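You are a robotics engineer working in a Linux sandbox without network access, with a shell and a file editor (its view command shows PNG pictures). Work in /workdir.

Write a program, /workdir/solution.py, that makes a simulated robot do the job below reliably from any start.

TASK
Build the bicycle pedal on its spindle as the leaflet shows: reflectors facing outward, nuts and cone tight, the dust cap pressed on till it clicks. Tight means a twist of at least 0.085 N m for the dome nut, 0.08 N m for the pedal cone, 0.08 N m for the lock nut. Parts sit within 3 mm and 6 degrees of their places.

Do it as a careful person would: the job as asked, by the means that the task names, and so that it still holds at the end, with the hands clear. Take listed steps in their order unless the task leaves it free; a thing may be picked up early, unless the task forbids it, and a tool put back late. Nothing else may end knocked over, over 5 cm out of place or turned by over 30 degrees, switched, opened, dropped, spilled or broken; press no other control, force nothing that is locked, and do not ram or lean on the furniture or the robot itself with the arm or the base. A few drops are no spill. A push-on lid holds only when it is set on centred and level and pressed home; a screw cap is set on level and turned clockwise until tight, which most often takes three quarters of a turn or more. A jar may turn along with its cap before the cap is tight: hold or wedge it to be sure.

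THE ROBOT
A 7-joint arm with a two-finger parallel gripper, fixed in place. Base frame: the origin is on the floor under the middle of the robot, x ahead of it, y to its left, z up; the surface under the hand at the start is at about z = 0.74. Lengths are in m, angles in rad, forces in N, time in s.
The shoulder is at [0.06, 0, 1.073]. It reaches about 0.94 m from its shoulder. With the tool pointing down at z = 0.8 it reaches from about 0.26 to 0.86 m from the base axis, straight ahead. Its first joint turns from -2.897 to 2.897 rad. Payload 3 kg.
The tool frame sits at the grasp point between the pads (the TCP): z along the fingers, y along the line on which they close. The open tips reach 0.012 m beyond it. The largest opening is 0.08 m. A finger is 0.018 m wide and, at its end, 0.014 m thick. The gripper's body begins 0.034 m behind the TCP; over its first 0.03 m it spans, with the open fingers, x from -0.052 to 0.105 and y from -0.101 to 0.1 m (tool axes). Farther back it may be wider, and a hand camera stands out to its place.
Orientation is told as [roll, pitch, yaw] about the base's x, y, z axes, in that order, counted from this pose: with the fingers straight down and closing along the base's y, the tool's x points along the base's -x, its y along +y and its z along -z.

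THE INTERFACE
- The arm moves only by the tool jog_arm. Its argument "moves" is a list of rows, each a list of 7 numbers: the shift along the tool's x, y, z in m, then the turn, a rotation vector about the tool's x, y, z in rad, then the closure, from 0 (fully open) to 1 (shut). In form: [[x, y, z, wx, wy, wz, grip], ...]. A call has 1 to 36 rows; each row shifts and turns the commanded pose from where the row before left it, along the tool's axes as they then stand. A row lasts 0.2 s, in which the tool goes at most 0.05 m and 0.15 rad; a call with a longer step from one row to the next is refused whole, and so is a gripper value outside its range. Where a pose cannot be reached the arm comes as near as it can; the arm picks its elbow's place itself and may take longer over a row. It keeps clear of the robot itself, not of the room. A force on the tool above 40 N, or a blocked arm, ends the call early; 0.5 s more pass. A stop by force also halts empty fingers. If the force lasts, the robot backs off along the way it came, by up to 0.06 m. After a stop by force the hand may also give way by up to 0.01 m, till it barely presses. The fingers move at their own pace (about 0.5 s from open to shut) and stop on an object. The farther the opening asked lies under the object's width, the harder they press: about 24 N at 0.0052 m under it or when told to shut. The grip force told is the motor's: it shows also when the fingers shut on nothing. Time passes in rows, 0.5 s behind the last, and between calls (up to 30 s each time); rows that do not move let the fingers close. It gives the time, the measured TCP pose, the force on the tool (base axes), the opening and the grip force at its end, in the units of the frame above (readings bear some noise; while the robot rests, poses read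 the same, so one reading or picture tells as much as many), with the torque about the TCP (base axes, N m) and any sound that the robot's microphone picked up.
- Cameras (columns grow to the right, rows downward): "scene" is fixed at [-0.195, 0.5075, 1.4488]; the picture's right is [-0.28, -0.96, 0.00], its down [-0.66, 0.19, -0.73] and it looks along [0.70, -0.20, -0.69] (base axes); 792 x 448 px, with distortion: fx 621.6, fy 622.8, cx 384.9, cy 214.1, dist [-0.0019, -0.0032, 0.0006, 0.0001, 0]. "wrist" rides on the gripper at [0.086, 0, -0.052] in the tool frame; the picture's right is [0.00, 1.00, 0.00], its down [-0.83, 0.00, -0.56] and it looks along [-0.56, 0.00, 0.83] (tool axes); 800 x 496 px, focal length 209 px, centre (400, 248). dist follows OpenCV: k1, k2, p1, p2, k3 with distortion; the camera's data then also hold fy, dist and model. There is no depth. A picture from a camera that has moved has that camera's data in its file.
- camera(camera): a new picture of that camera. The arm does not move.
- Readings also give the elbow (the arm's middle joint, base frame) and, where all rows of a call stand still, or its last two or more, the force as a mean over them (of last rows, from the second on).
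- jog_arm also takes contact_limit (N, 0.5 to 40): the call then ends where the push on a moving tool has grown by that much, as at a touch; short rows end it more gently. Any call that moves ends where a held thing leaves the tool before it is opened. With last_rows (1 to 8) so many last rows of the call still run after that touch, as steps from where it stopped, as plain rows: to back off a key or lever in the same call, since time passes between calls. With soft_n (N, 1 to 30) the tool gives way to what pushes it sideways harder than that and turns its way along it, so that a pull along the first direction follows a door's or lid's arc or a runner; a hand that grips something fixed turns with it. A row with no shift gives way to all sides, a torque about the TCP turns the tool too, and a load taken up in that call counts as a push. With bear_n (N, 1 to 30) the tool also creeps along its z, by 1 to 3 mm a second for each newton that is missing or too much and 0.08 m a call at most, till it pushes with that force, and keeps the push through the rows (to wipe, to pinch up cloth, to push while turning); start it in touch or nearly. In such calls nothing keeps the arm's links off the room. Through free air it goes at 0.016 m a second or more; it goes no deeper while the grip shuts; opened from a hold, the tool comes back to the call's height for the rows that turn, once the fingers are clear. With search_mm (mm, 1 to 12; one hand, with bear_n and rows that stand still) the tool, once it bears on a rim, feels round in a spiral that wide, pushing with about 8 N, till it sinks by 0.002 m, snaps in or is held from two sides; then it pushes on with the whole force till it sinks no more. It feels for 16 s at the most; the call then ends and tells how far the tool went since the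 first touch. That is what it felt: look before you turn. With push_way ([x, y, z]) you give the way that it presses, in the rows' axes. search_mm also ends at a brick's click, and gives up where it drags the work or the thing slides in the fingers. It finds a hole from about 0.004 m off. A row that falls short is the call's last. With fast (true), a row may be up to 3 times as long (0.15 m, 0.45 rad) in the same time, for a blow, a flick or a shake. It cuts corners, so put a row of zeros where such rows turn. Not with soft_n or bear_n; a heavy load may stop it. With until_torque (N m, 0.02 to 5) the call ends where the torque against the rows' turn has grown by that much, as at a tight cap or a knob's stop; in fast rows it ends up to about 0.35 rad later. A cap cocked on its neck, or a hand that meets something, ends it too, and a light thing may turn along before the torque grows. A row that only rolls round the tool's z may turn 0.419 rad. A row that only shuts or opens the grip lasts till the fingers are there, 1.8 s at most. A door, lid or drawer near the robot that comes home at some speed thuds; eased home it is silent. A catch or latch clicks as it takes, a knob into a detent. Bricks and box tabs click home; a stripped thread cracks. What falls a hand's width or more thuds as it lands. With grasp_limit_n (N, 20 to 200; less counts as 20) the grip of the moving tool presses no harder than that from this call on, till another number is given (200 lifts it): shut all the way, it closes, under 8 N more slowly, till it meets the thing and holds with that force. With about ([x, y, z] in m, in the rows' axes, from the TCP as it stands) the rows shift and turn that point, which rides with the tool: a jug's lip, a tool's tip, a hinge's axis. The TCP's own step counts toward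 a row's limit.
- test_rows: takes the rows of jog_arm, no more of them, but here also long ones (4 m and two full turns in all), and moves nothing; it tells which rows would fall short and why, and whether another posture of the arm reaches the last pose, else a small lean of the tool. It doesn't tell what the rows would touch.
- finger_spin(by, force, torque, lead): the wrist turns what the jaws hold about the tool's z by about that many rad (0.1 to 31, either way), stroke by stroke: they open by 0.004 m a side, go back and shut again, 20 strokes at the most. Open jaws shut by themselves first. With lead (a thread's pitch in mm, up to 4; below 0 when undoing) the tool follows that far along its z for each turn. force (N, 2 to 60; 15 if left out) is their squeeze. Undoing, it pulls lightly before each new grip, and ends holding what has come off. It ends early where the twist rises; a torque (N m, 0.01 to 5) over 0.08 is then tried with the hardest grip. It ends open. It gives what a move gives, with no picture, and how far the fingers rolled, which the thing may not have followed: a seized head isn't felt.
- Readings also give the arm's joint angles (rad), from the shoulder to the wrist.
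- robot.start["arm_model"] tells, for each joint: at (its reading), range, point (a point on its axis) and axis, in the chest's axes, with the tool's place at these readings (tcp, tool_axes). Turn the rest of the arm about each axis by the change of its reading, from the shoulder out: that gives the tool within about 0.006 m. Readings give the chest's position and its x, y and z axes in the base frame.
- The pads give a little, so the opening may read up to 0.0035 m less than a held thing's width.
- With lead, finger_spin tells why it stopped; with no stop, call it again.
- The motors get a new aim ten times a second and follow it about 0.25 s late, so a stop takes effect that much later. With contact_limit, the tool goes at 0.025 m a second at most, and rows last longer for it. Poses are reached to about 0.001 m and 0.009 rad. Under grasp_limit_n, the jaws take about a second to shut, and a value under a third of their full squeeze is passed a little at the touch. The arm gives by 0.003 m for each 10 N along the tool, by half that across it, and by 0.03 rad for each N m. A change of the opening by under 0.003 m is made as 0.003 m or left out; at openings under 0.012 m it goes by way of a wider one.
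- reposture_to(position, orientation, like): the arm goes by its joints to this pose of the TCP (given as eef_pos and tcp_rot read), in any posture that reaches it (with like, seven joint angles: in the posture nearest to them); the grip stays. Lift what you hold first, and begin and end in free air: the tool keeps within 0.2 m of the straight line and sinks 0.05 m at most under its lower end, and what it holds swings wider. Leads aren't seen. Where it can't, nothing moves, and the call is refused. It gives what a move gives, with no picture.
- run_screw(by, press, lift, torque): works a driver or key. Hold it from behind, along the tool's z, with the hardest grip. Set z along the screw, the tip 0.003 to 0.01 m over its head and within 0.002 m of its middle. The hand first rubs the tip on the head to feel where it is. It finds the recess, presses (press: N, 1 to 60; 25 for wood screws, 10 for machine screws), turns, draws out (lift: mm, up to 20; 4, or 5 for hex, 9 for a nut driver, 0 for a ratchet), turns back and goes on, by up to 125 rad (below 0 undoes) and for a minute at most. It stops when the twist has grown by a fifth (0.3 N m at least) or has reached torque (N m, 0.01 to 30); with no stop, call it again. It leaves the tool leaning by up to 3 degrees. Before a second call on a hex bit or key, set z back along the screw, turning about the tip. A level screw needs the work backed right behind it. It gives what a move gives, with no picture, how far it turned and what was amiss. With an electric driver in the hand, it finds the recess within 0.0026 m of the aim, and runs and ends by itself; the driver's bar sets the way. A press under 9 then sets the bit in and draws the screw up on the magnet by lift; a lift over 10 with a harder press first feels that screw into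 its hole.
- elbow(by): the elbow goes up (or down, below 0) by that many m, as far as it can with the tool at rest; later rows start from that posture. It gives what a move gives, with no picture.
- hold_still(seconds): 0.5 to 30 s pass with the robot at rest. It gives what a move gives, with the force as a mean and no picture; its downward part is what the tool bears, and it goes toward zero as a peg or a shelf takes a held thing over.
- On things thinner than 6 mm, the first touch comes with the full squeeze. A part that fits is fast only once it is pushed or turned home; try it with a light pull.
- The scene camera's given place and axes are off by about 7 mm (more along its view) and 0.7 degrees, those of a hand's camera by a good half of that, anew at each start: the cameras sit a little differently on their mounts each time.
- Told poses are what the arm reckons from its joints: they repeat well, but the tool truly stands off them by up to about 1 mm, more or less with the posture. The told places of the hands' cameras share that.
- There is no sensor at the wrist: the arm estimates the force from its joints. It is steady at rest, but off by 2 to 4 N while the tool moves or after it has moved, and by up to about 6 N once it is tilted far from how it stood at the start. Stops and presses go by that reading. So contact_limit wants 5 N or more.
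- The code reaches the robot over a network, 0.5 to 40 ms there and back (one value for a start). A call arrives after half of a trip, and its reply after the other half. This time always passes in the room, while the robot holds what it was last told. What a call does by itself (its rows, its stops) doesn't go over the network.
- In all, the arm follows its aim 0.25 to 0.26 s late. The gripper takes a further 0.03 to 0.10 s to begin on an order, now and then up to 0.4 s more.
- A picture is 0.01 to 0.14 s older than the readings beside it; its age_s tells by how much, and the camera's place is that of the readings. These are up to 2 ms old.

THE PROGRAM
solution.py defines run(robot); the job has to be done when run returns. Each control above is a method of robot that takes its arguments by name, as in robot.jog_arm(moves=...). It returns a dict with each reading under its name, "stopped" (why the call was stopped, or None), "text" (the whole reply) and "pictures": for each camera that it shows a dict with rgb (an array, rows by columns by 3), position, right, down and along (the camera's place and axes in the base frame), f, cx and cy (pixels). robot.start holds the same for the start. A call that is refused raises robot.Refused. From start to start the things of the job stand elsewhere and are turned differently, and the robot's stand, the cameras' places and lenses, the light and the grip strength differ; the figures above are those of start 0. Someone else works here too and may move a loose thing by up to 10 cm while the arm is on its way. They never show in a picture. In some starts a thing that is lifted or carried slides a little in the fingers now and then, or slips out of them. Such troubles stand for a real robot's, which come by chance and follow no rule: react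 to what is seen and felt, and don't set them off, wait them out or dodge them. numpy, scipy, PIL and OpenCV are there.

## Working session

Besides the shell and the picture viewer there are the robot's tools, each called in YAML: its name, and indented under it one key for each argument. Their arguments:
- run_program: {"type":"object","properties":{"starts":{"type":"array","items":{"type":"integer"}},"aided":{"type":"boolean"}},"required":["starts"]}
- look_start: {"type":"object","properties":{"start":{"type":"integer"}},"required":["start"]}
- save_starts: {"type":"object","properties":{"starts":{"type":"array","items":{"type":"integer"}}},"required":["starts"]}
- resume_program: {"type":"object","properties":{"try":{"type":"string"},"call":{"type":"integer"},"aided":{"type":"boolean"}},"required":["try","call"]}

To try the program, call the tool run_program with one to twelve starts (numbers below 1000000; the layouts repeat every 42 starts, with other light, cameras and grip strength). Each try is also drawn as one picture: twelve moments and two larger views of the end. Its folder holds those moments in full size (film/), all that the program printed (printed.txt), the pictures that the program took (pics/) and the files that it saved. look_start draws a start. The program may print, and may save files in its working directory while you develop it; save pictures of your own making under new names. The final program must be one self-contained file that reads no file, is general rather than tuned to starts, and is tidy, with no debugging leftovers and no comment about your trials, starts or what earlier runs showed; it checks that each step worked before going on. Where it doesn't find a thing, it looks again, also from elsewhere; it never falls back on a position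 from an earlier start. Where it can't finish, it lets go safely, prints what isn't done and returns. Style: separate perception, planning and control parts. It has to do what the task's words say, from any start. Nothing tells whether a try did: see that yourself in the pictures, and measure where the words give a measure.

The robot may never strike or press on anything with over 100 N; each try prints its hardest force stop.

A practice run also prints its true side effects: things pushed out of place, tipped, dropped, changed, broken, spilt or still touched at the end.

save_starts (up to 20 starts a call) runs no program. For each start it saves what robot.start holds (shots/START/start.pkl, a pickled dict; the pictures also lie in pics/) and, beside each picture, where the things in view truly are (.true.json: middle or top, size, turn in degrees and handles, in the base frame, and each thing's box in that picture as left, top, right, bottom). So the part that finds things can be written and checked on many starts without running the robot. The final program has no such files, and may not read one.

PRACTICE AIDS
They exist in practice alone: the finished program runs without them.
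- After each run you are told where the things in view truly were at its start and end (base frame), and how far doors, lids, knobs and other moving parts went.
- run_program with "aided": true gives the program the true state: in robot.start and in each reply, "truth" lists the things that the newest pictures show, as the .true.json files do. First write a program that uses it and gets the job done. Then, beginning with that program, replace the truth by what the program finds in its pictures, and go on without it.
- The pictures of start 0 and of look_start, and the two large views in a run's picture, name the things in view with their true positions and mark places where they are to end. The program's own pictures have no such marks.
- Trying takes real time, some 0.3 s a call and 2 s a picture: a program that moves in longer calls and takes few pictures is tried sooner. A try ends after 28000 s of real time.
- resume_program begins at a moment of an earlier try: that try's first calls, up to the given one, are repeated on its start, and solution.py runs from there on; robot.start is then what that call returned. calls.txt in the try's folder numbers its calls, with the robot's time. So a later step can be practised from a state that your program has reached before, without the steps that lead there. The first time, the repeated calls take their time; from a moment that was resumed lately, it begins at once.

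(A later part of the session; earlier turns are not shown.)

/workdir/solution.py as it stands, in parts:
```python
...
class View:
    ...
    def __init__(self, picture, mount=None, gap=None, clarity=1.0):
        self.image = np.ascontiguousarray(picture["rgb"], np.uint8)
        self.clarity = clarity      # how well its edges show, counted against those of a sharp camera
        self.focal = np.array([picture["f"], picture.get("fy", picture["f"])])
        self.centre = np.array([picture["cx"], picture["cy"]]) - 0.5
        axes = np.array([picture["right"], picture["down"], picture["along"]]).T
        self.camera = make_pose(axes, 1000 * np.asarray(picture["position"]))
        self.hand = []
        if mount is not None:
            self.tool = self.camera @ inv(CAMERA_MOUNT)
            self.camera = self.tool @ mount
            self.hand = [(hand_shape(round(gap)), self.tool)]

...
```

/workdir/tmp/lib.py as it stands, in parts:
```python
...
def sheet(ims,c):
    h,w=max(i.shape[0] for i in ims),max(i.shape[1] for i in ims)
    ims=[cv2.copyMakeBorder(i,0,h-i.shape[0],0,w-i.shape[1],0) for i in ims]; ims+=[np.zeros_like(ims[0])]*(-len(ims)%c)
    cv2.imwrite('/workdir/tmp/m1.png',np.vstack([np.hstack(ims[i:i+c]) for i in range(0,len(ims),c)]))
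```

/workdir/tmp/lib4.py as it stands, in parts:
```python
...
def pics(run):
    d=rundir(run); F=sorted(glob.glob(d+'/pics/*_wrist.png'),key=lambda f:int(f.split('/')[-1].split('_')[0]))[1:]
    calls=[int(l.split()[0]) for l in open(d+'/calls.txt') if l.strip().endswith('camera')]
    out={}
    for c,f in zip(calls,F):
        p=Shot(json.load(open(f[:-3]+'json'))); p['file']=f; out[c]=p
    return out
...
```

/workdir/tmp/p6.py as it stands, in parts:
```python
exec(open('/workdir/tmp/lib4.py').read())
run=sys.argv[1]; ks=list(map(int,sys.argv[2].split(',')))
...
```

run_program:
  starts: [1128,1129,1130,1131,1132,1133,1134,1135,1136,1137,1138,1139]

```text
start 1128: the program ran to its end; ended at 1623 s after 657 calls; force stops 0; side effects: none; picture: runs/070_start1128/film.png
truly, at the start (base frame, m): pedal ball race middle [0.641, 0.427, 0.762], turned 30.0 degrees; pedal ball race middle [0.604, 0.478, 0.762], turned 30.0 degrees; pedal frame middle [0.163, 0.308, 0.782], turned 148.0 degrees; rubber tread middle [0.408, 0.537, 0.774], turned 15.0 degrees; pedal reflector middle [0.5, 0.417, 0.779], turned -150.0 degrees; rubber tread middle [0.373, 0.342, 0.774], turned -171.0 degrees; pedal reflector middle [0.543, 0.442, 0.779], turned 30.0 degrees; end plate middle [0.563, 0.379, 0.764], turned 30.0 degrees; dome nut middle [0.582, 0.279, 0.747], turned -108.0 degrees; dome nut middle [0.374, 0.385, 0.747], turned 85.0 degrees; pedal cone middle [0.305, 0.454, 0.745], turned 99.0 degrees; lock nut middle [0.514, 0.289, 0.744], turned -165.0 degrees; dust cap middle [0.319, 0.511, 0.757], turned -43.0 degrees
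truly, at the end (base frame, m): pedal frame middle [0.401, 0.458, 0.821], turned -178.0 degrees; rubber tread middle [0.43, 0.459, 0.816], turned 0.0 degrees; rubber tread middle [0.371, 0.457, 0.816], turned -177.0 degrees; pedal reflector middle [0.44, 0.46, 0.819], turned 0.0 degrees; end plate middle [0.401, 0.458, 0.852], turned -178.0 degrees; dome nut middle [0.373, 0.457, 0.861], turned -18.0 degrees; dome nut middle [0.429, 0.459, 0.861], turned 166.0 degrees; dust cap middle [0.401, 0.458, 0.872], turned -85.0 degrees; pedal parts board middle [0.575, 0.42, 0.753], turned 30.0 degrees; pedal leaflet middle [0.465, 0.725, 0.873], turned 1.0 degrees
Setback: the jaws closed to 0.0 mm on the lock nut.
The pedal is built.

start 1129: the program ran to its end; ended at 1677 s after 670 calls; force stops 0; side effects: none; picture: runs/070_start1129/film.png
truly, at the start (base frame, m): pedal ball race middle [0.516, 0.481, 0.762], turned -29.0 degrees; pedal ball race middle [0.541, 0.539, 0.762], turned -29.0 degrees; pedal frame middle [0.033, 0.713, 0.782], turned -168.0 degrees; rubber tread middle [0.16, 0.65, 0.774], turned 20.0 degrees; pedal reflector middle [0.437, 0.598, 0.779], turned 151.0 degrees; rubber tread middle [0.209, 0.563, 0.774], turned -106.0 degrees; pedal reflector middle [0.48, 0.574, 0.779], turned -29.0 degrees; end plate middle [0.435, 0.524, 0.764], turned -29.0 degrees; dome nut middle [0.338, 0.835, 0.747], turned -34.0 degrees; pedal cone middle [0.351, 0.697, 0.745], turned 21.0 degrees; lock nut middle [0.476, 0.734, 0.744], turned -62.0 degrees; dust cap middle [0.141, 0.57, 0.757], turned -121.0 degrees
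truly, at the end (base frame, m): pedal frame middle [0.289, 0.642, 0.821], turned 136.0 degrees; rubber tread middle [0.268, 0.662, 0.816], turned 135.0 degrees; rubber tread middle [0.31, 0.622, 0.816], turned -43.0 degrees; pedal reflector middle [0.317, 0.615, 0.819], turned -43.0 degrees; end plate middle [0.289, 0.642, 0.852], turned -43.0 degrees; dome nut middle [0.309, 0.622, 0.861], turned -85.0 degrees; dome nut middle [0.269, 0.661, 0.861], turned -79.0 degrees; dust cap middle [0.289, 0.642, 0.872], turned -118.0 degrees; pedal parts board middle [0.476, 0.536, 0.753], turned -29.0 degrees; pedal leaflet middle [0.472, 0.952, 0.873], turned -49.0 degrees
Setback: the part has left the fingers.
The pedal is built.

start 1130: the program ran to its end; ended at 1828 s after 745 calls; force stops 0; side effects: none; picture: runs/070_start1130/film.png
truly, at the start (base frame, m): pedal ball race middle [0.506, 0.409, 0.762], turned -42.0 degrees; pedal ball race middle [0.542, 0.461, 0.762], turned -42.0 degrees; pedal frame middle [0.197, 0.639, 0.782], turned 72.0 degrees; rubber tread middle [0.116, 0.598, 0.774], turned -1.0 degrees; pedal reflector middle [0.453, 0.541, 0.779], turned 138.0 degrees; rubber tread middle [0.367, 0.708, 0.774], turned 146.0 degrees; pedal reflector middle [0.49, 0.508, 0.779], turned -42.0 degrees; end plate middle [0.436, 0.469, 0.764], turned -42.0 degrees; dome nut middle [0.534, 0.562, 0.747], turned -81.0 degrees; dome nut middle [0.233, 0.503, 0.747], turned 36.0 degrees; pedal cone middle [0.339, 0.353, 0.745], turned 115.0 degrees; lock nut middle [0.431, 0.386, 0.744], turned 175.0 degrees; dust cap middle [0.311, 0.488, 0.757], turned 155.0 degrees; pawl middle [0.008, 0.828, 0.757], turned -45.0 degrees
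truly, at the end (base frame, m): pedal frame middle [0.325, 0.606, 0.821], turned 134.0 degrees; rubber tread middle [0.304, 0.628, 0.816], turned 134.0 degrees; pedal reflector middle [0.351, 0.578, 0.819], turned -45.0 degrees; rubber tread middle [0.345, 0.585, 0.816], turned -45.0 degrees; end plate middle [0.324, 0.606, 0.852], turned -46.0 degrees; dome nut middle [0.344, 0.586, 0.861], turned -14.0 degrees; dome nut middle [0.305, 0.627, 0.861], turned 62.0 degrees; dust cap middle [0.325, 0.606, 0.872], turned 165.0 degrees; pedal parts board middle [0.476, 0.472, 0.753], turned -42.0 degrees; pedal leaflet middle [0.593, 0.748, 0.873], turned -44.0 degrees
Setback: the cone is not where it was.
The pedal is built.

start 1131: the program ran to its end; ended at 1656 s after 658 calls; force stops 0; side effects: none; picture: runs/070_start1131/film.png
truly, at the start (base frame, m): pedal ball race middle [0.697, -0.149, 0.762], turned -94.0 degrees; pedal ball race middle [0.76, -0.147, 0.762], turned -94.0 degrees; pedal frame middle [0.837, 0.187, 0.782], turned 82.0 degrees; rubber tread middle [0.877, 0.01, 0.774], turned -128.0 degrees; pedal reflector middle [0.769, -0.027, 0.779], turned 86.0 degrees; rubber tread middle [0.852, 0.37, 0.774], turned 137.0 degrees; pedal reflector middle [0.765, -0.077, 0.779], turned -94.0 degrees; end plate middle [0.701, -0.057, 0.764], turned -94.0 degrees; dome nut middle [0.541, -0.154, 0.747], turned 106.0 degrees; dome nut middle [0.636, 0.194, 0.747], turned -164.0 degrees; pedal cone middle [0.574, -0.053, 0.745], turned 79.0 degrees; lock nut middle [0.805, 0.058, 0.744], turned -99.0 degrees; dust cap middle [0.736, 0.204, 0.757], turned -39.0 degrees
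truly, at the end (base frame, m): pedal frame middle [0.708, 0.1, 0.821], turned 91.0 degrees; rubber tread middle [0.707, 0.129, 0.816], turned 91.0 degrees; rubber tread middle [0.708, 0.07, 0.816], turned -89.0 degrees; pedal reflector middle [0.707, 0.138, 0.819], turned 91.0 degrees; end plate middle [0.708, 0.1, 0.852], turned -89.0 degrees; dome nut middle [0.708, 0.128, 0.861], turned -177.0 degrees; dome nut middle [0.709, 0.072, 0.861], turned -58.0 degrees; dust cap middle [0.708, 0.1, 0.872], turned -23.0 degrees; pedal parts board middle [0.729, -0.09, 0.753], turned -94.0 degrees; pedal leaflet middle [1.034, 0.16, 0.873], turned -97.0 degrees
Setback: the part has left the fingers.
Setback: the jaws closed to 0.0 mm on the dome nut.
The pedal is built.

start 1132: the program ran to its end; ended at 2647 s after 1156 calls; force stops 0; side effects: none; picture: runs/070_start1132/film.png
truly, at the start (base frame, m): pedal ball race middle [0.602, 0.353, 0.762], turned -43.0 degrees; pedal ball race middle [0.639, 0.404, 0.762], turned -43.0 degrees; pedal frame middle [0.202, 0.692, 0.782], turned 67.0 degrees; rubber tread middle [0.358, 0.484, 0.774], turned -170.0 degrees; pedal reflector middle [0.551, 0.485, 0.779], turned 137.0 degrees; rubber tread middle [0.273, 0.56, 0.774], turned 12.0 degrees; pedal reflector middle [0.588, 0.451, 0.779], turned -43.0 degrees; end plate middle [0.533, 0.414, 0.764], turned -43.0 degrees; dome nut middle [0.466, 0.293, 0.747], turned 145.0 degrees; dome nut middle [0.349, 0.606, 0.747], turned 61.0 degrees; pedal cone middle [0.282, 0.395, 0.745], turned -161.0 degrees; lock nut middle [0.459, 0.398, 0.744], turned -165.0 degrees; dust cap middle [0.312, 0.518, 0.757], turned -2.0 degrees; pawl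 middle [0.078, 0.757, 0.757], turned -45.0 degrees
truly, at the end (base frame, m): pedal frame middle [0.395, 0.536, 0.821], turned 137.0 degrees; rubber tread middle [0.416, 0.515, 0.816], turned -43.0 degrees; rubber tread middle [0.374, 0.555, 0.816], turned 135.0 degrees; pedal reflector middle [0.424, 0.508, 0.819], turned -43.0 degrees; end plate middle [0.395, 0.535, 0.852], turned -44.0 degrees; dome nut middle [0.375, 0.555, 0.861], turned -138.0 degrees; dome nut middle [0.416, 0.516, 0.861], turned 21.0 degrees; dust cap middle [0.395, 0.536, 0.872], turned 59.0 degrees; pedal parts board middle [0.575, 0.415, 0.753], turned -43.0 degrees; pedal leaflet middle [0.493, 0.814, 0.873], turned -50.0 degrees
Setback: the part has left the fingers.
Setback: the frame is not where it was.
Setback: the part has left the fingers.
Setback: the tread is not where it was.
Setback: the part has left the fingers.
Setback: the pictures of the tread do not agree.
The pedal is built.

start 1133: the program ran to its end; ended at 1474 s after 583 calls; force stops 0; side effects: none; picture: runs/070_start1133/film.png
truly, at the start (base frame, m): pedal ball race middle [0.486, 0.385, 0.762], turned -46.0 degrees; pedal ball race middle [0.526, 0.434, 0.762], turned -46.0 degrees; pedal frame middle [0.272, 0.572, 0.782], turned 105.0 degrees; rubber tread middle [0.61, 0.636, 0.774], turned -23.0 degrees; pedal reflector middle [0.444, 0.521, 0.779], turned 134.0 degrees; rubber tread middle [0.202, 0.626, 0.774], turned 9.0 degrees; pedal reflector middle [0.478, 0.485, 0.779], turned -46.0 degrees; end plate middle [0.421, 0.451, 0.764], turned -46.0 degrees; dome nut middle [0.345, 0.537, 0.747], turned -39.0 degrees; dome nut middle [0.244, 0.708, 0.747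], turned -44.0 degrees; pedal cone middle [0.506, 0.618, 0.745], turned 140.0 degrees; lock nut middle [0.584, 0.551, 0.744], turned 140.0 degrees; dust cap middle [0.402, 0.68, 0.757], turned -117.0 degrees; pedal parts board middle [0.463, 0.45, 0.753], turned -46.0 degrees
truly, at the end (base frame, m): pedal frame middle [0.359, 0.642, 0.821], turned 137.0 degrees; rubber tread middle [0.38, 0.623, 0.816], turned -45.0 degrees; rubber tread middle [0.337, 0.662, 0.816], turned 139.0 degrees; pedal reflector middle [0.329, 0.669, 0.819], turned 139.0 degrees; end plate middle [0.358, 0.642, 0.852], turned -43.0 degrees; dome nut middle [0.339, 0.662, 0.861], turned -9.0 degrees; dome nut middle [0.379, 0.623, 0.861], turned -18.0 degrees; dust cap middle [0.359, 0.642, 0.872], turned 5.0 degrees; pedal parts board middle [0.463, 0.45, 0.753], turned -46.0 degrees; pedal leaflet middle [0.563, 0.885, 0.873], turned -48.0 degrees
The pedal is built.

start 1134: the program ran to its end; ended at 1573 s after 639 calls; force stops 0; side effects: none; picture: runs/070_start1134/film.png
truly, at the start (base frame, m): pedal ball race middle [0.576, 0.184, 0.762], turned -47.0 degrees; pedal ball race middle [0.617, 0.233, 0.762], turned -47.0 degrees; pedal frame middle [0.304, 0.305, 0.782], turned -97.0 degrees; rubber tread middle [0.329, 0.385, 0.774], turned -30.0 degrees; pedal reflector middle [0.534, 0.32, 0.779], turned 133.0 degrees; rubber tread middle [0.261, 0.429, 0.774], turned 140.0 degrees; pedal reflector middle [0.568, 0.284, 0.779], turned -47.0 degrees; end plate middle [0.511, 0.25, 0.764], turned -47.0 degrees; dome nut middle [0.454, 0.433, 0.747], turned 7.0 degrees; dome nut middle [0.729, 0.427, 0.747], turned -67.0 degrees; pedal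 cone middle [0.488, 0.102, 0.745], turned -85.0 degrees; lock nut middle [0.425, 0.303, 0.744], turned -33.0 degrees; dust cap middle [0.346, 0.456, 0.757], turned 115.0 degrees; bell dome middle [0.847, -0.03, 0.754], turned -45.0 degrees; pedal parts board middle [0.553, 0.249, 0.753], turned -47.0 degrees
truly, at the end (base frame, m): pedal frame middle [0.395, 0.394, 0.821], turned -43.0 degrees; rubber tread middle [0.416, 0.374, 0.816], turned -45.0 degrees; rubber tread middle [0.374, 0.414, 0.816], turned 139.0 degrees; pedal reflector middle [0.423, 0.367, 0.819], turned -45.0 degrees; end plate middle [0.395, 0.394, 0.852], turned -43.0 degrees; dome nut middle [0.375, 0.413, 0.861], turned -49.0 degrees; dome nut middle [0.415, 0.375, 0.861], turned -85.0 degrees; dust cap middle [0.395, 0.394, 0.872], turned 44.0 degrees; pedal leaflet middle [0.521, 0.645, 0.873], turned -30.0 degrees; pedal parts board middle [0.553, 0.249, 0.753], turned -47.0 degrees
The pedal is built.

start 1135: the program ran to its end; ended at 1526 s after 590 calls; force stops 1, the hardest at 40 N; side effects: none; picture: runs/070_start1135/film.png
truly, at the start (base frame, m): pedal ball race middle [0.398, 0.373, 0.762], turned -45.0 degrees; pedal ball race middle [0.437, 0.423, 0.762], turned -45.0 degrees; pedal frame middle [-0.06, 0.695, 0.782], turned 76.0 degrees; rubber tread middle [0.072, 0.776, 0.774], turned -134.0 degrees; pedal reflector middle [0.351, 0.507, 0.779], turned 135.0 degrees; rubber tread middle [0.139, 0.635, 0.774], turned -169.0 degrees; pedal reflector middle [0.387, 0.472, 0.779], turned -45.0 degrees; end plate middle [0.331, 0.437, 0.764], turned -45.0 degrees; dome nut middle [0.185, 0.388, 0.747], turned 60.0 degrees; dome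 nut middle [0.322, 0.577, 0.747], turned -33.0 degrees; pedal cone middle [0.255, 0.62, 0.745], turned 103.0 degrees; lock nut middle [0.14, 0.486, 0.744], turned 110.0 degrees; dust cap middle [0.174, 0.516, 0.757], turned 116.0 degrees
truly, at the end (base frame, m): pedal frame middle [0.218, 0.571, 0.821], turned 134.0 degrees; rubber tread middle [0.238, 0.55, 0.816], turned -47.0 degrees; pedal reflector middle [0.245, 0.543, 0.819], turned -47.0 degrees; rubber tread middle [0.198, 0.592, 0.816], turned 136.0 degrees; end plate middle [0.218, 0.571, 0.852], turned -46.0 degrees; dome nut middle [0.199, 0.591, 0.861], turned 86.0 degrees; dome nut middle [0.238, 0.551, 0.861], turned 49.0 degrees; dust cap middle [0.218, 0.571, 0.872], turned 174.0 degrees; pedal leaflet middle [0.397, 0.767, 0.873], turned -58.0 degrees; pedal parts board middle [0.373, 0.437, 0.753], turned -45.0 degrees
Setback: the cone is not where it was.
The pedal is built.

start 1136: the program ran to its end; ended at 1485 s after 607 calls; force stops 0; side effects: none; picture: runs/070_start1136/film.png
truly, at the start (base frame, m): pedal ball race middle [0.573, 0.497, 0.762], turned -44.0 degrees; pedal ball race middle [0.611, 0.547, 0.762], turned -44.0 degrees; pedal frame middle [0.279, 0.7, 0.782], turned -121.0 degrees; rubber tread middle [0.169, 0.737, 0.774], turned -10.0 degrees; pedal reflector middle [0.524, 0.63, 0.779], turned 136.0 degrees; rubber tread middle [0.412, 0.738, 0.774], turned 14.0 degrees; pedal reflector middle [0.56, 0.596, 0.779], turned -44.0 degrees; end plate middle [0.505, 0.559, 0.764], turned -44.0 degrees; dome nut middle [0.468, 0.508, 0.747], turned 117.0 degrees; dome nut middle [0.696, 0.591, 0.747], turned -164.0 degrees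; pedal cone middle [0.353, 0.605, 0.745], turned -117.0 degrees; lock nut middle [0.545, 0.732, 0.744], turned -93.0 degrees; dust cap middle [0.325, 0.645, 0.757], turned 22.0 degrees
truly, at the end (base frame, m): pedal frame middle [0.395, 0.677, 0.821], turned -45.0 degrees; rubber tread middle [0.415, 0.656, 0.816], turned -44.0 degrees; rubber tread middle [0.373, 0.697, 0.816], turned 138.0 degrees; end plate middle [0.394, 0.676, 0.852], turned -44.0 degrees; dome nut middle [0.414, 0.657, 0.861], turned -162.0 degrees; dome nut middle [0.375, 0.696, 0.861], turned 158.0 degrees; dust cap middle [0.395, 0.677, 0.872], turned 112.0 degrees; pedal parts board middle [0.547, 0.56, 0.753], turned -44.0 degrees; pedal leaflet middle [0.609, 0.932, 0.873], turned -37.0 degrees
The pedal is built.

start 1137: the program ran to its end; ended at 1618 s after 586 calls; force stops 0; side effects: none; picture: runs/070_start1137/film.png
truly, at the start (base frame, m): pedal ball race middle [0.506, 0.266, 0.762], turned -48.0 degrees; pedal ball race middle [0.548, 0.314, 0.762], turned -48.0 degrees; pedal frame middle [0.208, 0.666, 0.782], turned 48.0 degrees; rubber tread middle [0.441, 0.521, 0.774], turned 16.0 degrees; pedal reflector middle [0.468, 0.403, 0.779], turned 132.0 degrees; rubber tread middle [0.32, 0.394, 0.774], turned -57.0 degrees; pedal reflector middle [0.501, 0.366, 0.779], turned -48.0 degrees; end plate middle [0.443, 0.334, 0.764], turned -48.0 degrees; dome nut middle [0.501, 0.592, 0.747], turned 159.0 degrees; dome nut middle [0.245, 0.387, 0.747], turned 67.0 degrees; pedal cone middle [0.267, 0.621, 0.745], turned -159.0 degrees; lock nut middle [0.505, 0.543, 0.744], turned -65.0 degrees; dust cap middle [0.25, 0.509, 0.757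], turned 27.0 degrees; pawl middle [0.043, 0.722, 0.757], turned -45.0 degrees; pawl middle [0.008, 0.757, 0.757], turned -45.0 degrees; hub ball race middle [0.074, 0.753, 0.762], turned -45.0 degrees
truly, at the end (base frame, m): pedal frame middle [0.359, 0.5, 0.821], turned 136.0 degrees; rubber tread middle [0.338, 0.52, 0.816], turned 138.0 degrees; rubber tread middle [0.381, 0.48, 0.816], turned -41.0 degrees; pedal reflector middle [0.388, 0.474, 0.819], turned -41.0 degrees; end plate middle [0.359, 0.5, 0.852], turned -43.0 degrees; dome nut middle [0.38, 0.481, 0.861], turned -140.0 degrees; dome nut middle [0.339, 0.52, 0.861], turned 110.0 degrees; dust cap middle [0.359, 0.5, 0.872], turned 1.0 degrees; pedal parts board middle [0.485, 0.331, 0.753], turned -48.0 degrees; pedal leaflet middle [0.556, 0.803, 0.873], turned -49.0 degrees
The pedal is built.

start 1138: the program ran to its end; ended at 1422 s after 546 calls; force stops 0; side effects: none; picture: runs/070_start1138/film.png
truly, at the start (base frame, m): pedal ball race middle [0.473, 0.393, 0.762], turned -46.0 degrees; pedal ball race middle [0.514, 0.442, 0.762], turned -46.0 degrees; pedal frame middle [0.178, 0.626, 0.782], turned -168.0 degrees; rubber tread middle [0.293, 0.691, 0.774], turned 101.0 degrees; pedal reflector middle [0.431, 0.528, 0.779], turned 134.0 degrees; rubber tread middle [0.241, 0.546, 0.774], turned 166.0 degrees; pedal reflector middle [0.465, 0.492, 0.779], turned -46.0 degrees; end plate middle [0.408, 0.458, 0.764], turned -46.0 degrees; dome nut middle [0.321, 0.517, 0.747], turned 113.0 degrees; dome nut middle [0.126, 0.548, 0.747], turned -58.0 degrees; pedal cone middle [0.352, 0.71, 0.745], turned -117.0 degrees; lock nut middle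 [0.271, 0.491, 0.744], turned 48.0 degrees; dust cap middle [0.462, 0.588, 0.757], turned 155.0 degrees; pedal parts board middle [0.451, 0.457, 0.753], turned -46.0 degrees
truly, at the end (base frame, m): pedal frame middle [0.323, 0.607, 0.821], turned 135.0 degrees; rubber tread middle [0.302, 0.627, 0.816], turned 136.0 degrees; pedal reflector middle [0.351, 0.579, 0.819], turned -47.0 degrees; rubber tread middle [0.344, 0.586, 0.816], turned -47.0 degrees; end plate middle [0.323, 0.607, 0.852], turned -45.0 degrees; dome nut middle [0.343, 0.587, 0.861], turned 140.0 degrees; dome nut middle [0.303, 0.627, 0.861], turned -41.0 degrees; dust cap middle [0.323, 0.607, 0.872], turned -144.0 degrees; pedal parts board middle [0.451, 0.457, 0.753], turned -46.0 degrees; pedal leaflet middle [0.58, 0.761, 0.873], turned -39.0 degrees
The pedal is built.

start 1139: the program ran to its end; ended at 1394 s after 530 calls; force stops 0; side effects: none; picture: runs/070_start1139/film.png
truly, at the start (base frame, m): pedal ball race middle [0.387, 0.395, 0.762], turned -54.0 degrees; pedal ball race middle [0.433, 0.438, 0.762], turned -54.0 degrees; pedal frame middle [0.152, 0.633, 0.782], turned -123.0 degrees; rubber tread middle [0.186, 0.729, 0.774], turned 30.0 degrees; pedal reflector middle [0.362, 0.535, 0.779], turned 126.0 degrees; rubber tread middle [0.347, 0.627, 0.774], turned -85.0 degrees; pedal reflector middle [0.392, 0.495, 0.779], turned -54.0 degrees; end plate middle [0.33, 0.468, 0.764], turned -54.0 degrees; dome nut middle [0.316, 0.377, 0.747], turned -152.0 degrees; dome nut middle [0.209, 0.689, 0.747], turned -92.0 degrees; pedal cone middle [0.045, 0.581, 0.745], turned -76.0 degrees; lock nut middle [0.416, 0.578, 0.744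], turned -73.0 degrees; dust cap middle [0.03, 0.761, 0.757], turned -51.0 degrees
truly, at the end (base frame, m): pedal frame middle [0.218, 0.572, 0.821], turned -45.0 degrees; rubber tread middle [0.197, 0.592, 0.816], turned 136.0 degrees; pedal reflector middle [0.245, 0.544, 0.819], turned -46.0 degrees; rubber tread middle [0.238, 0.551, 0.816], turned -46.0 degrees; end plate middle [0.218, 0.572, 0.852], turned -45.0 degrees; dome nut middle [0.198, 0.591, 0.861], turned -59.0 degrees; dome nut middle [0.238, 0.552, 0.861], turned -91.0 degrees; dust cap middle [0.218, 0.572, 0.872], turned -68.0 degrees; pedal parts board middle [0.373, 0.461, 0.753], turned -53.0 degrees; pedal leaflet middle [0.437, 0.795, 0.873], turned -37.0 degrees
The pedal is built.
```

```bash
cd /workdir; cmp solution.py tmp/final_070.py && echo same; cat > tmp/endr.py <<'E'
exec(open('/workdir/tmp/lib4.py').read())
ims=[]
for d in sorted(glob.glob('/workdir/runs/070_start*')):
    P=pics(d.split('/')[-1]); ks=list(P)[-14:]
    last=P[ks[-1]]
    # views from the inspection height; pick those with most orange, from opposite sides
    opts=[]
    for k in ks:
        p=P[k]; im=cv2.rotate(cv2.imread(p['file']),cv2.ROTATE_180)[190:400,315:485]
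        if abs(p['position'][2]-last['position'][2])>.004 or np.hypot(*np.subtract(p['position'],last['position'])[:2])>.16: continue
        h=cv2.cvtColor(im,cv2.COLOR_BGR2HSV); n=((h[...,0]>6)&(h[...,0]<19)&(h[...,1]>120))[70:,30:140].sum()
        opts.append((n,k,np.array(p['along'][:2]),im))
    opts.sort(key=lambda o:-o[0]); a=opts[0]; b=next((o for o in opts if o[2]@a[2]<-.15),opts[-1])
    for o in (a,b):
        im=cv2.resize((255*(o[3]/255)**.7).astype(np.uint8),None,fx=1.7,fy=1.7,interpolation=cv2.INTER_CUBIC); cv2.putText(im,'%s %d'%(d[-4:],np.degrees(np.arctan2(*o[2][::-1]))),(4,18),0,.6,(0,0,255),2); ims.append(im)
sheet(ims,6)
E
python3 tmp/endr.py
```

```text
same
```

View /workdir/tmp/m1.png

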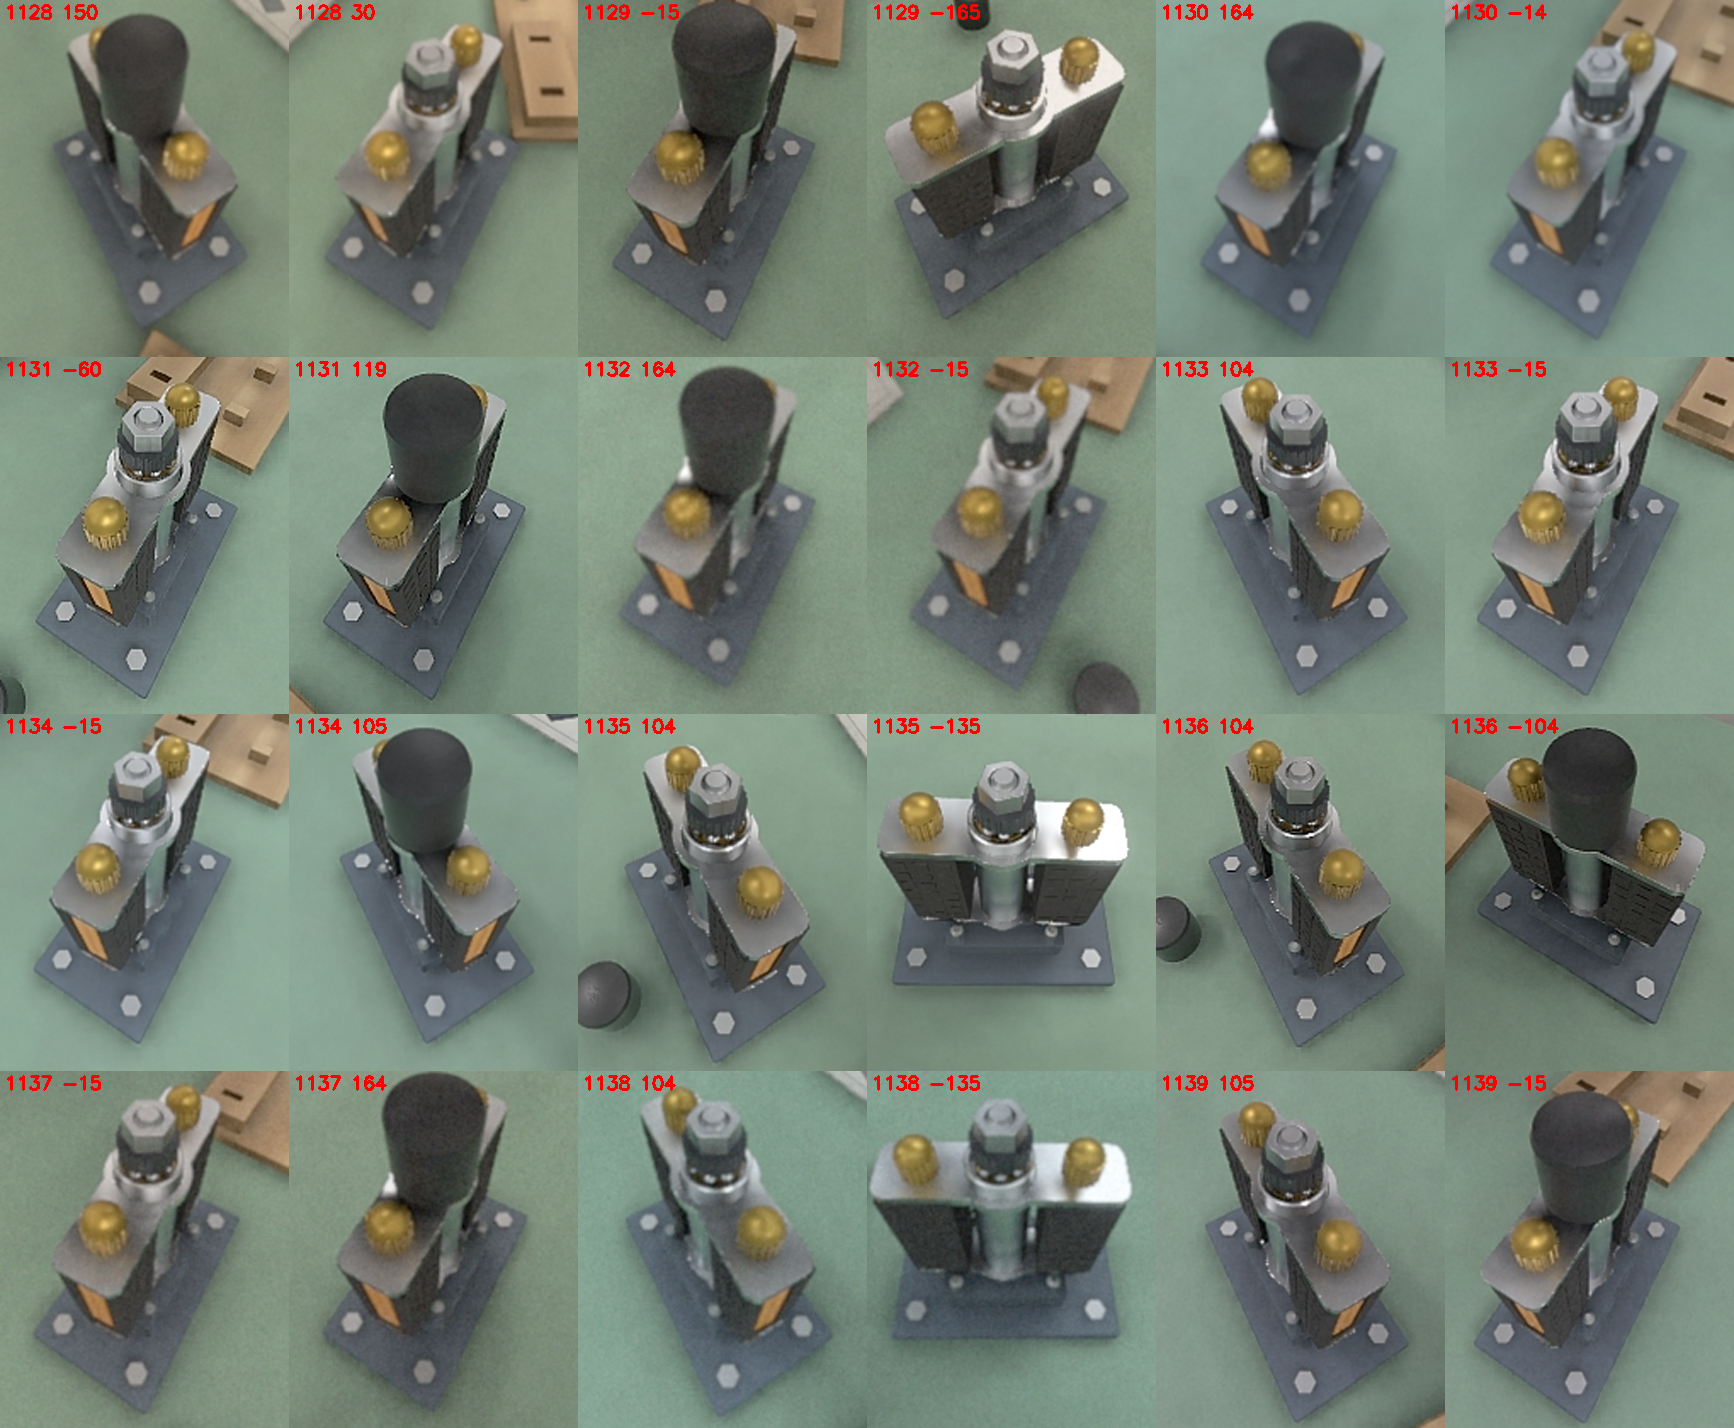

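```bash
cd /workdir && cat > tmp/endr2.py <<'E'
exec(open('/workdir/tmp/lib4.py').read())
ims=[]
for s,yaw in ((1129,-43),(1135,-46),(1136,-44),(1138,-45)):
    P=pics('070_start%d'%s); ks=list(P); last=P[ks[-1]]; ax=np.array([np.cos(np.radians(yaw)),np.sin(np.radians(yaw))])
    ks=[k for k in ks[-45:] if abs(P[k]['position'][2]-last['position'][2])<.004 and np.hypot(*np.subtract(P[k]['position'],last['position'])[:2])<.16]
    for side in (1,-1):
        k=max(ks,key=lambda k:(round(side*np.array(P[k]['along'][:2])@ax,1),k)); p=P[k]
        im=cv2.rotate(cv2.imread(p['file']),cv2.ROTATE_180)[190:400,315:485]
        im=cv2.resize((255*(im/255)**.7).astype(np.uint8),None,fx=2,fy=2,interpolation=cv2.INTER_CUBIC); cv2.putText(im,'%s %d'%(s,np.degrees(np.arctan2(*p['along'][1::-1]))),(4,18),0,.6,(0,0,255),2); ims.append(im)
sheet(ims,4)
E
python3 tmp/endr2.py; grep -nE "open\(|pickle|truth|#D|note\(|tag\(|start [0-9]|run [0-9]|print\(" solution.py; sed -n 1,30p solution.py; python3 -c "import ast;ast.parse(open('solution.py').read())"
```

```text
2240:                print(f"Setback: {setback}.")
2608:        print(f"Stopped: {reason}.")
2611:    print(f"Not done: {'; '.join(faults)}." if faults else "The pedal is built.")
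"""Builds the rubber-block bicycle pedal on its spindle.

Lengths are in mm, angles in rad, and poses are 4x4 matrices in the base frame.
"""
from contextlib import suppress
from dataclasses import dataclass, replace
from functools import cached_property, lru_cache, partial
from heapq import heapify, heappop, heappush
from itertools import chain, islice, product
from typing import Callable

import cv2
import numpy as np
from numpy import pi
from numpy.linalg import inv, norm
from scipy.ndimage import gaussian_filter1d
from scipy.spatial.transform import Rotation


# ======================================================================================
# Geometry
# ======================================================================================

def shift(x=0.0, y=0.0, z=0.0):
    pose = np.eye(4)
    pose[:3, 3] = x, y, z
    return pose


def turn(x=0.0, y=0.0, z=0.0):
```

View /workdir/tmp/m1.png

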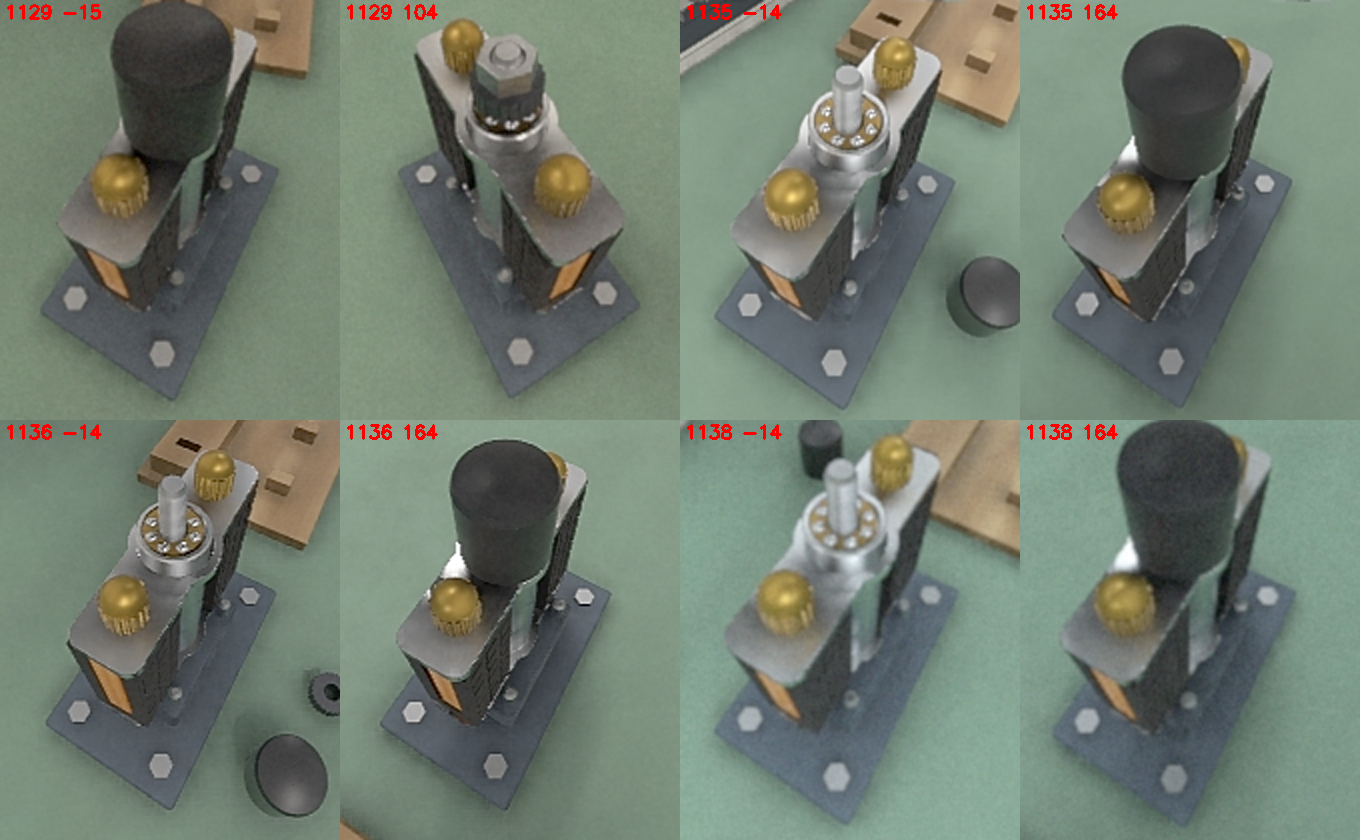

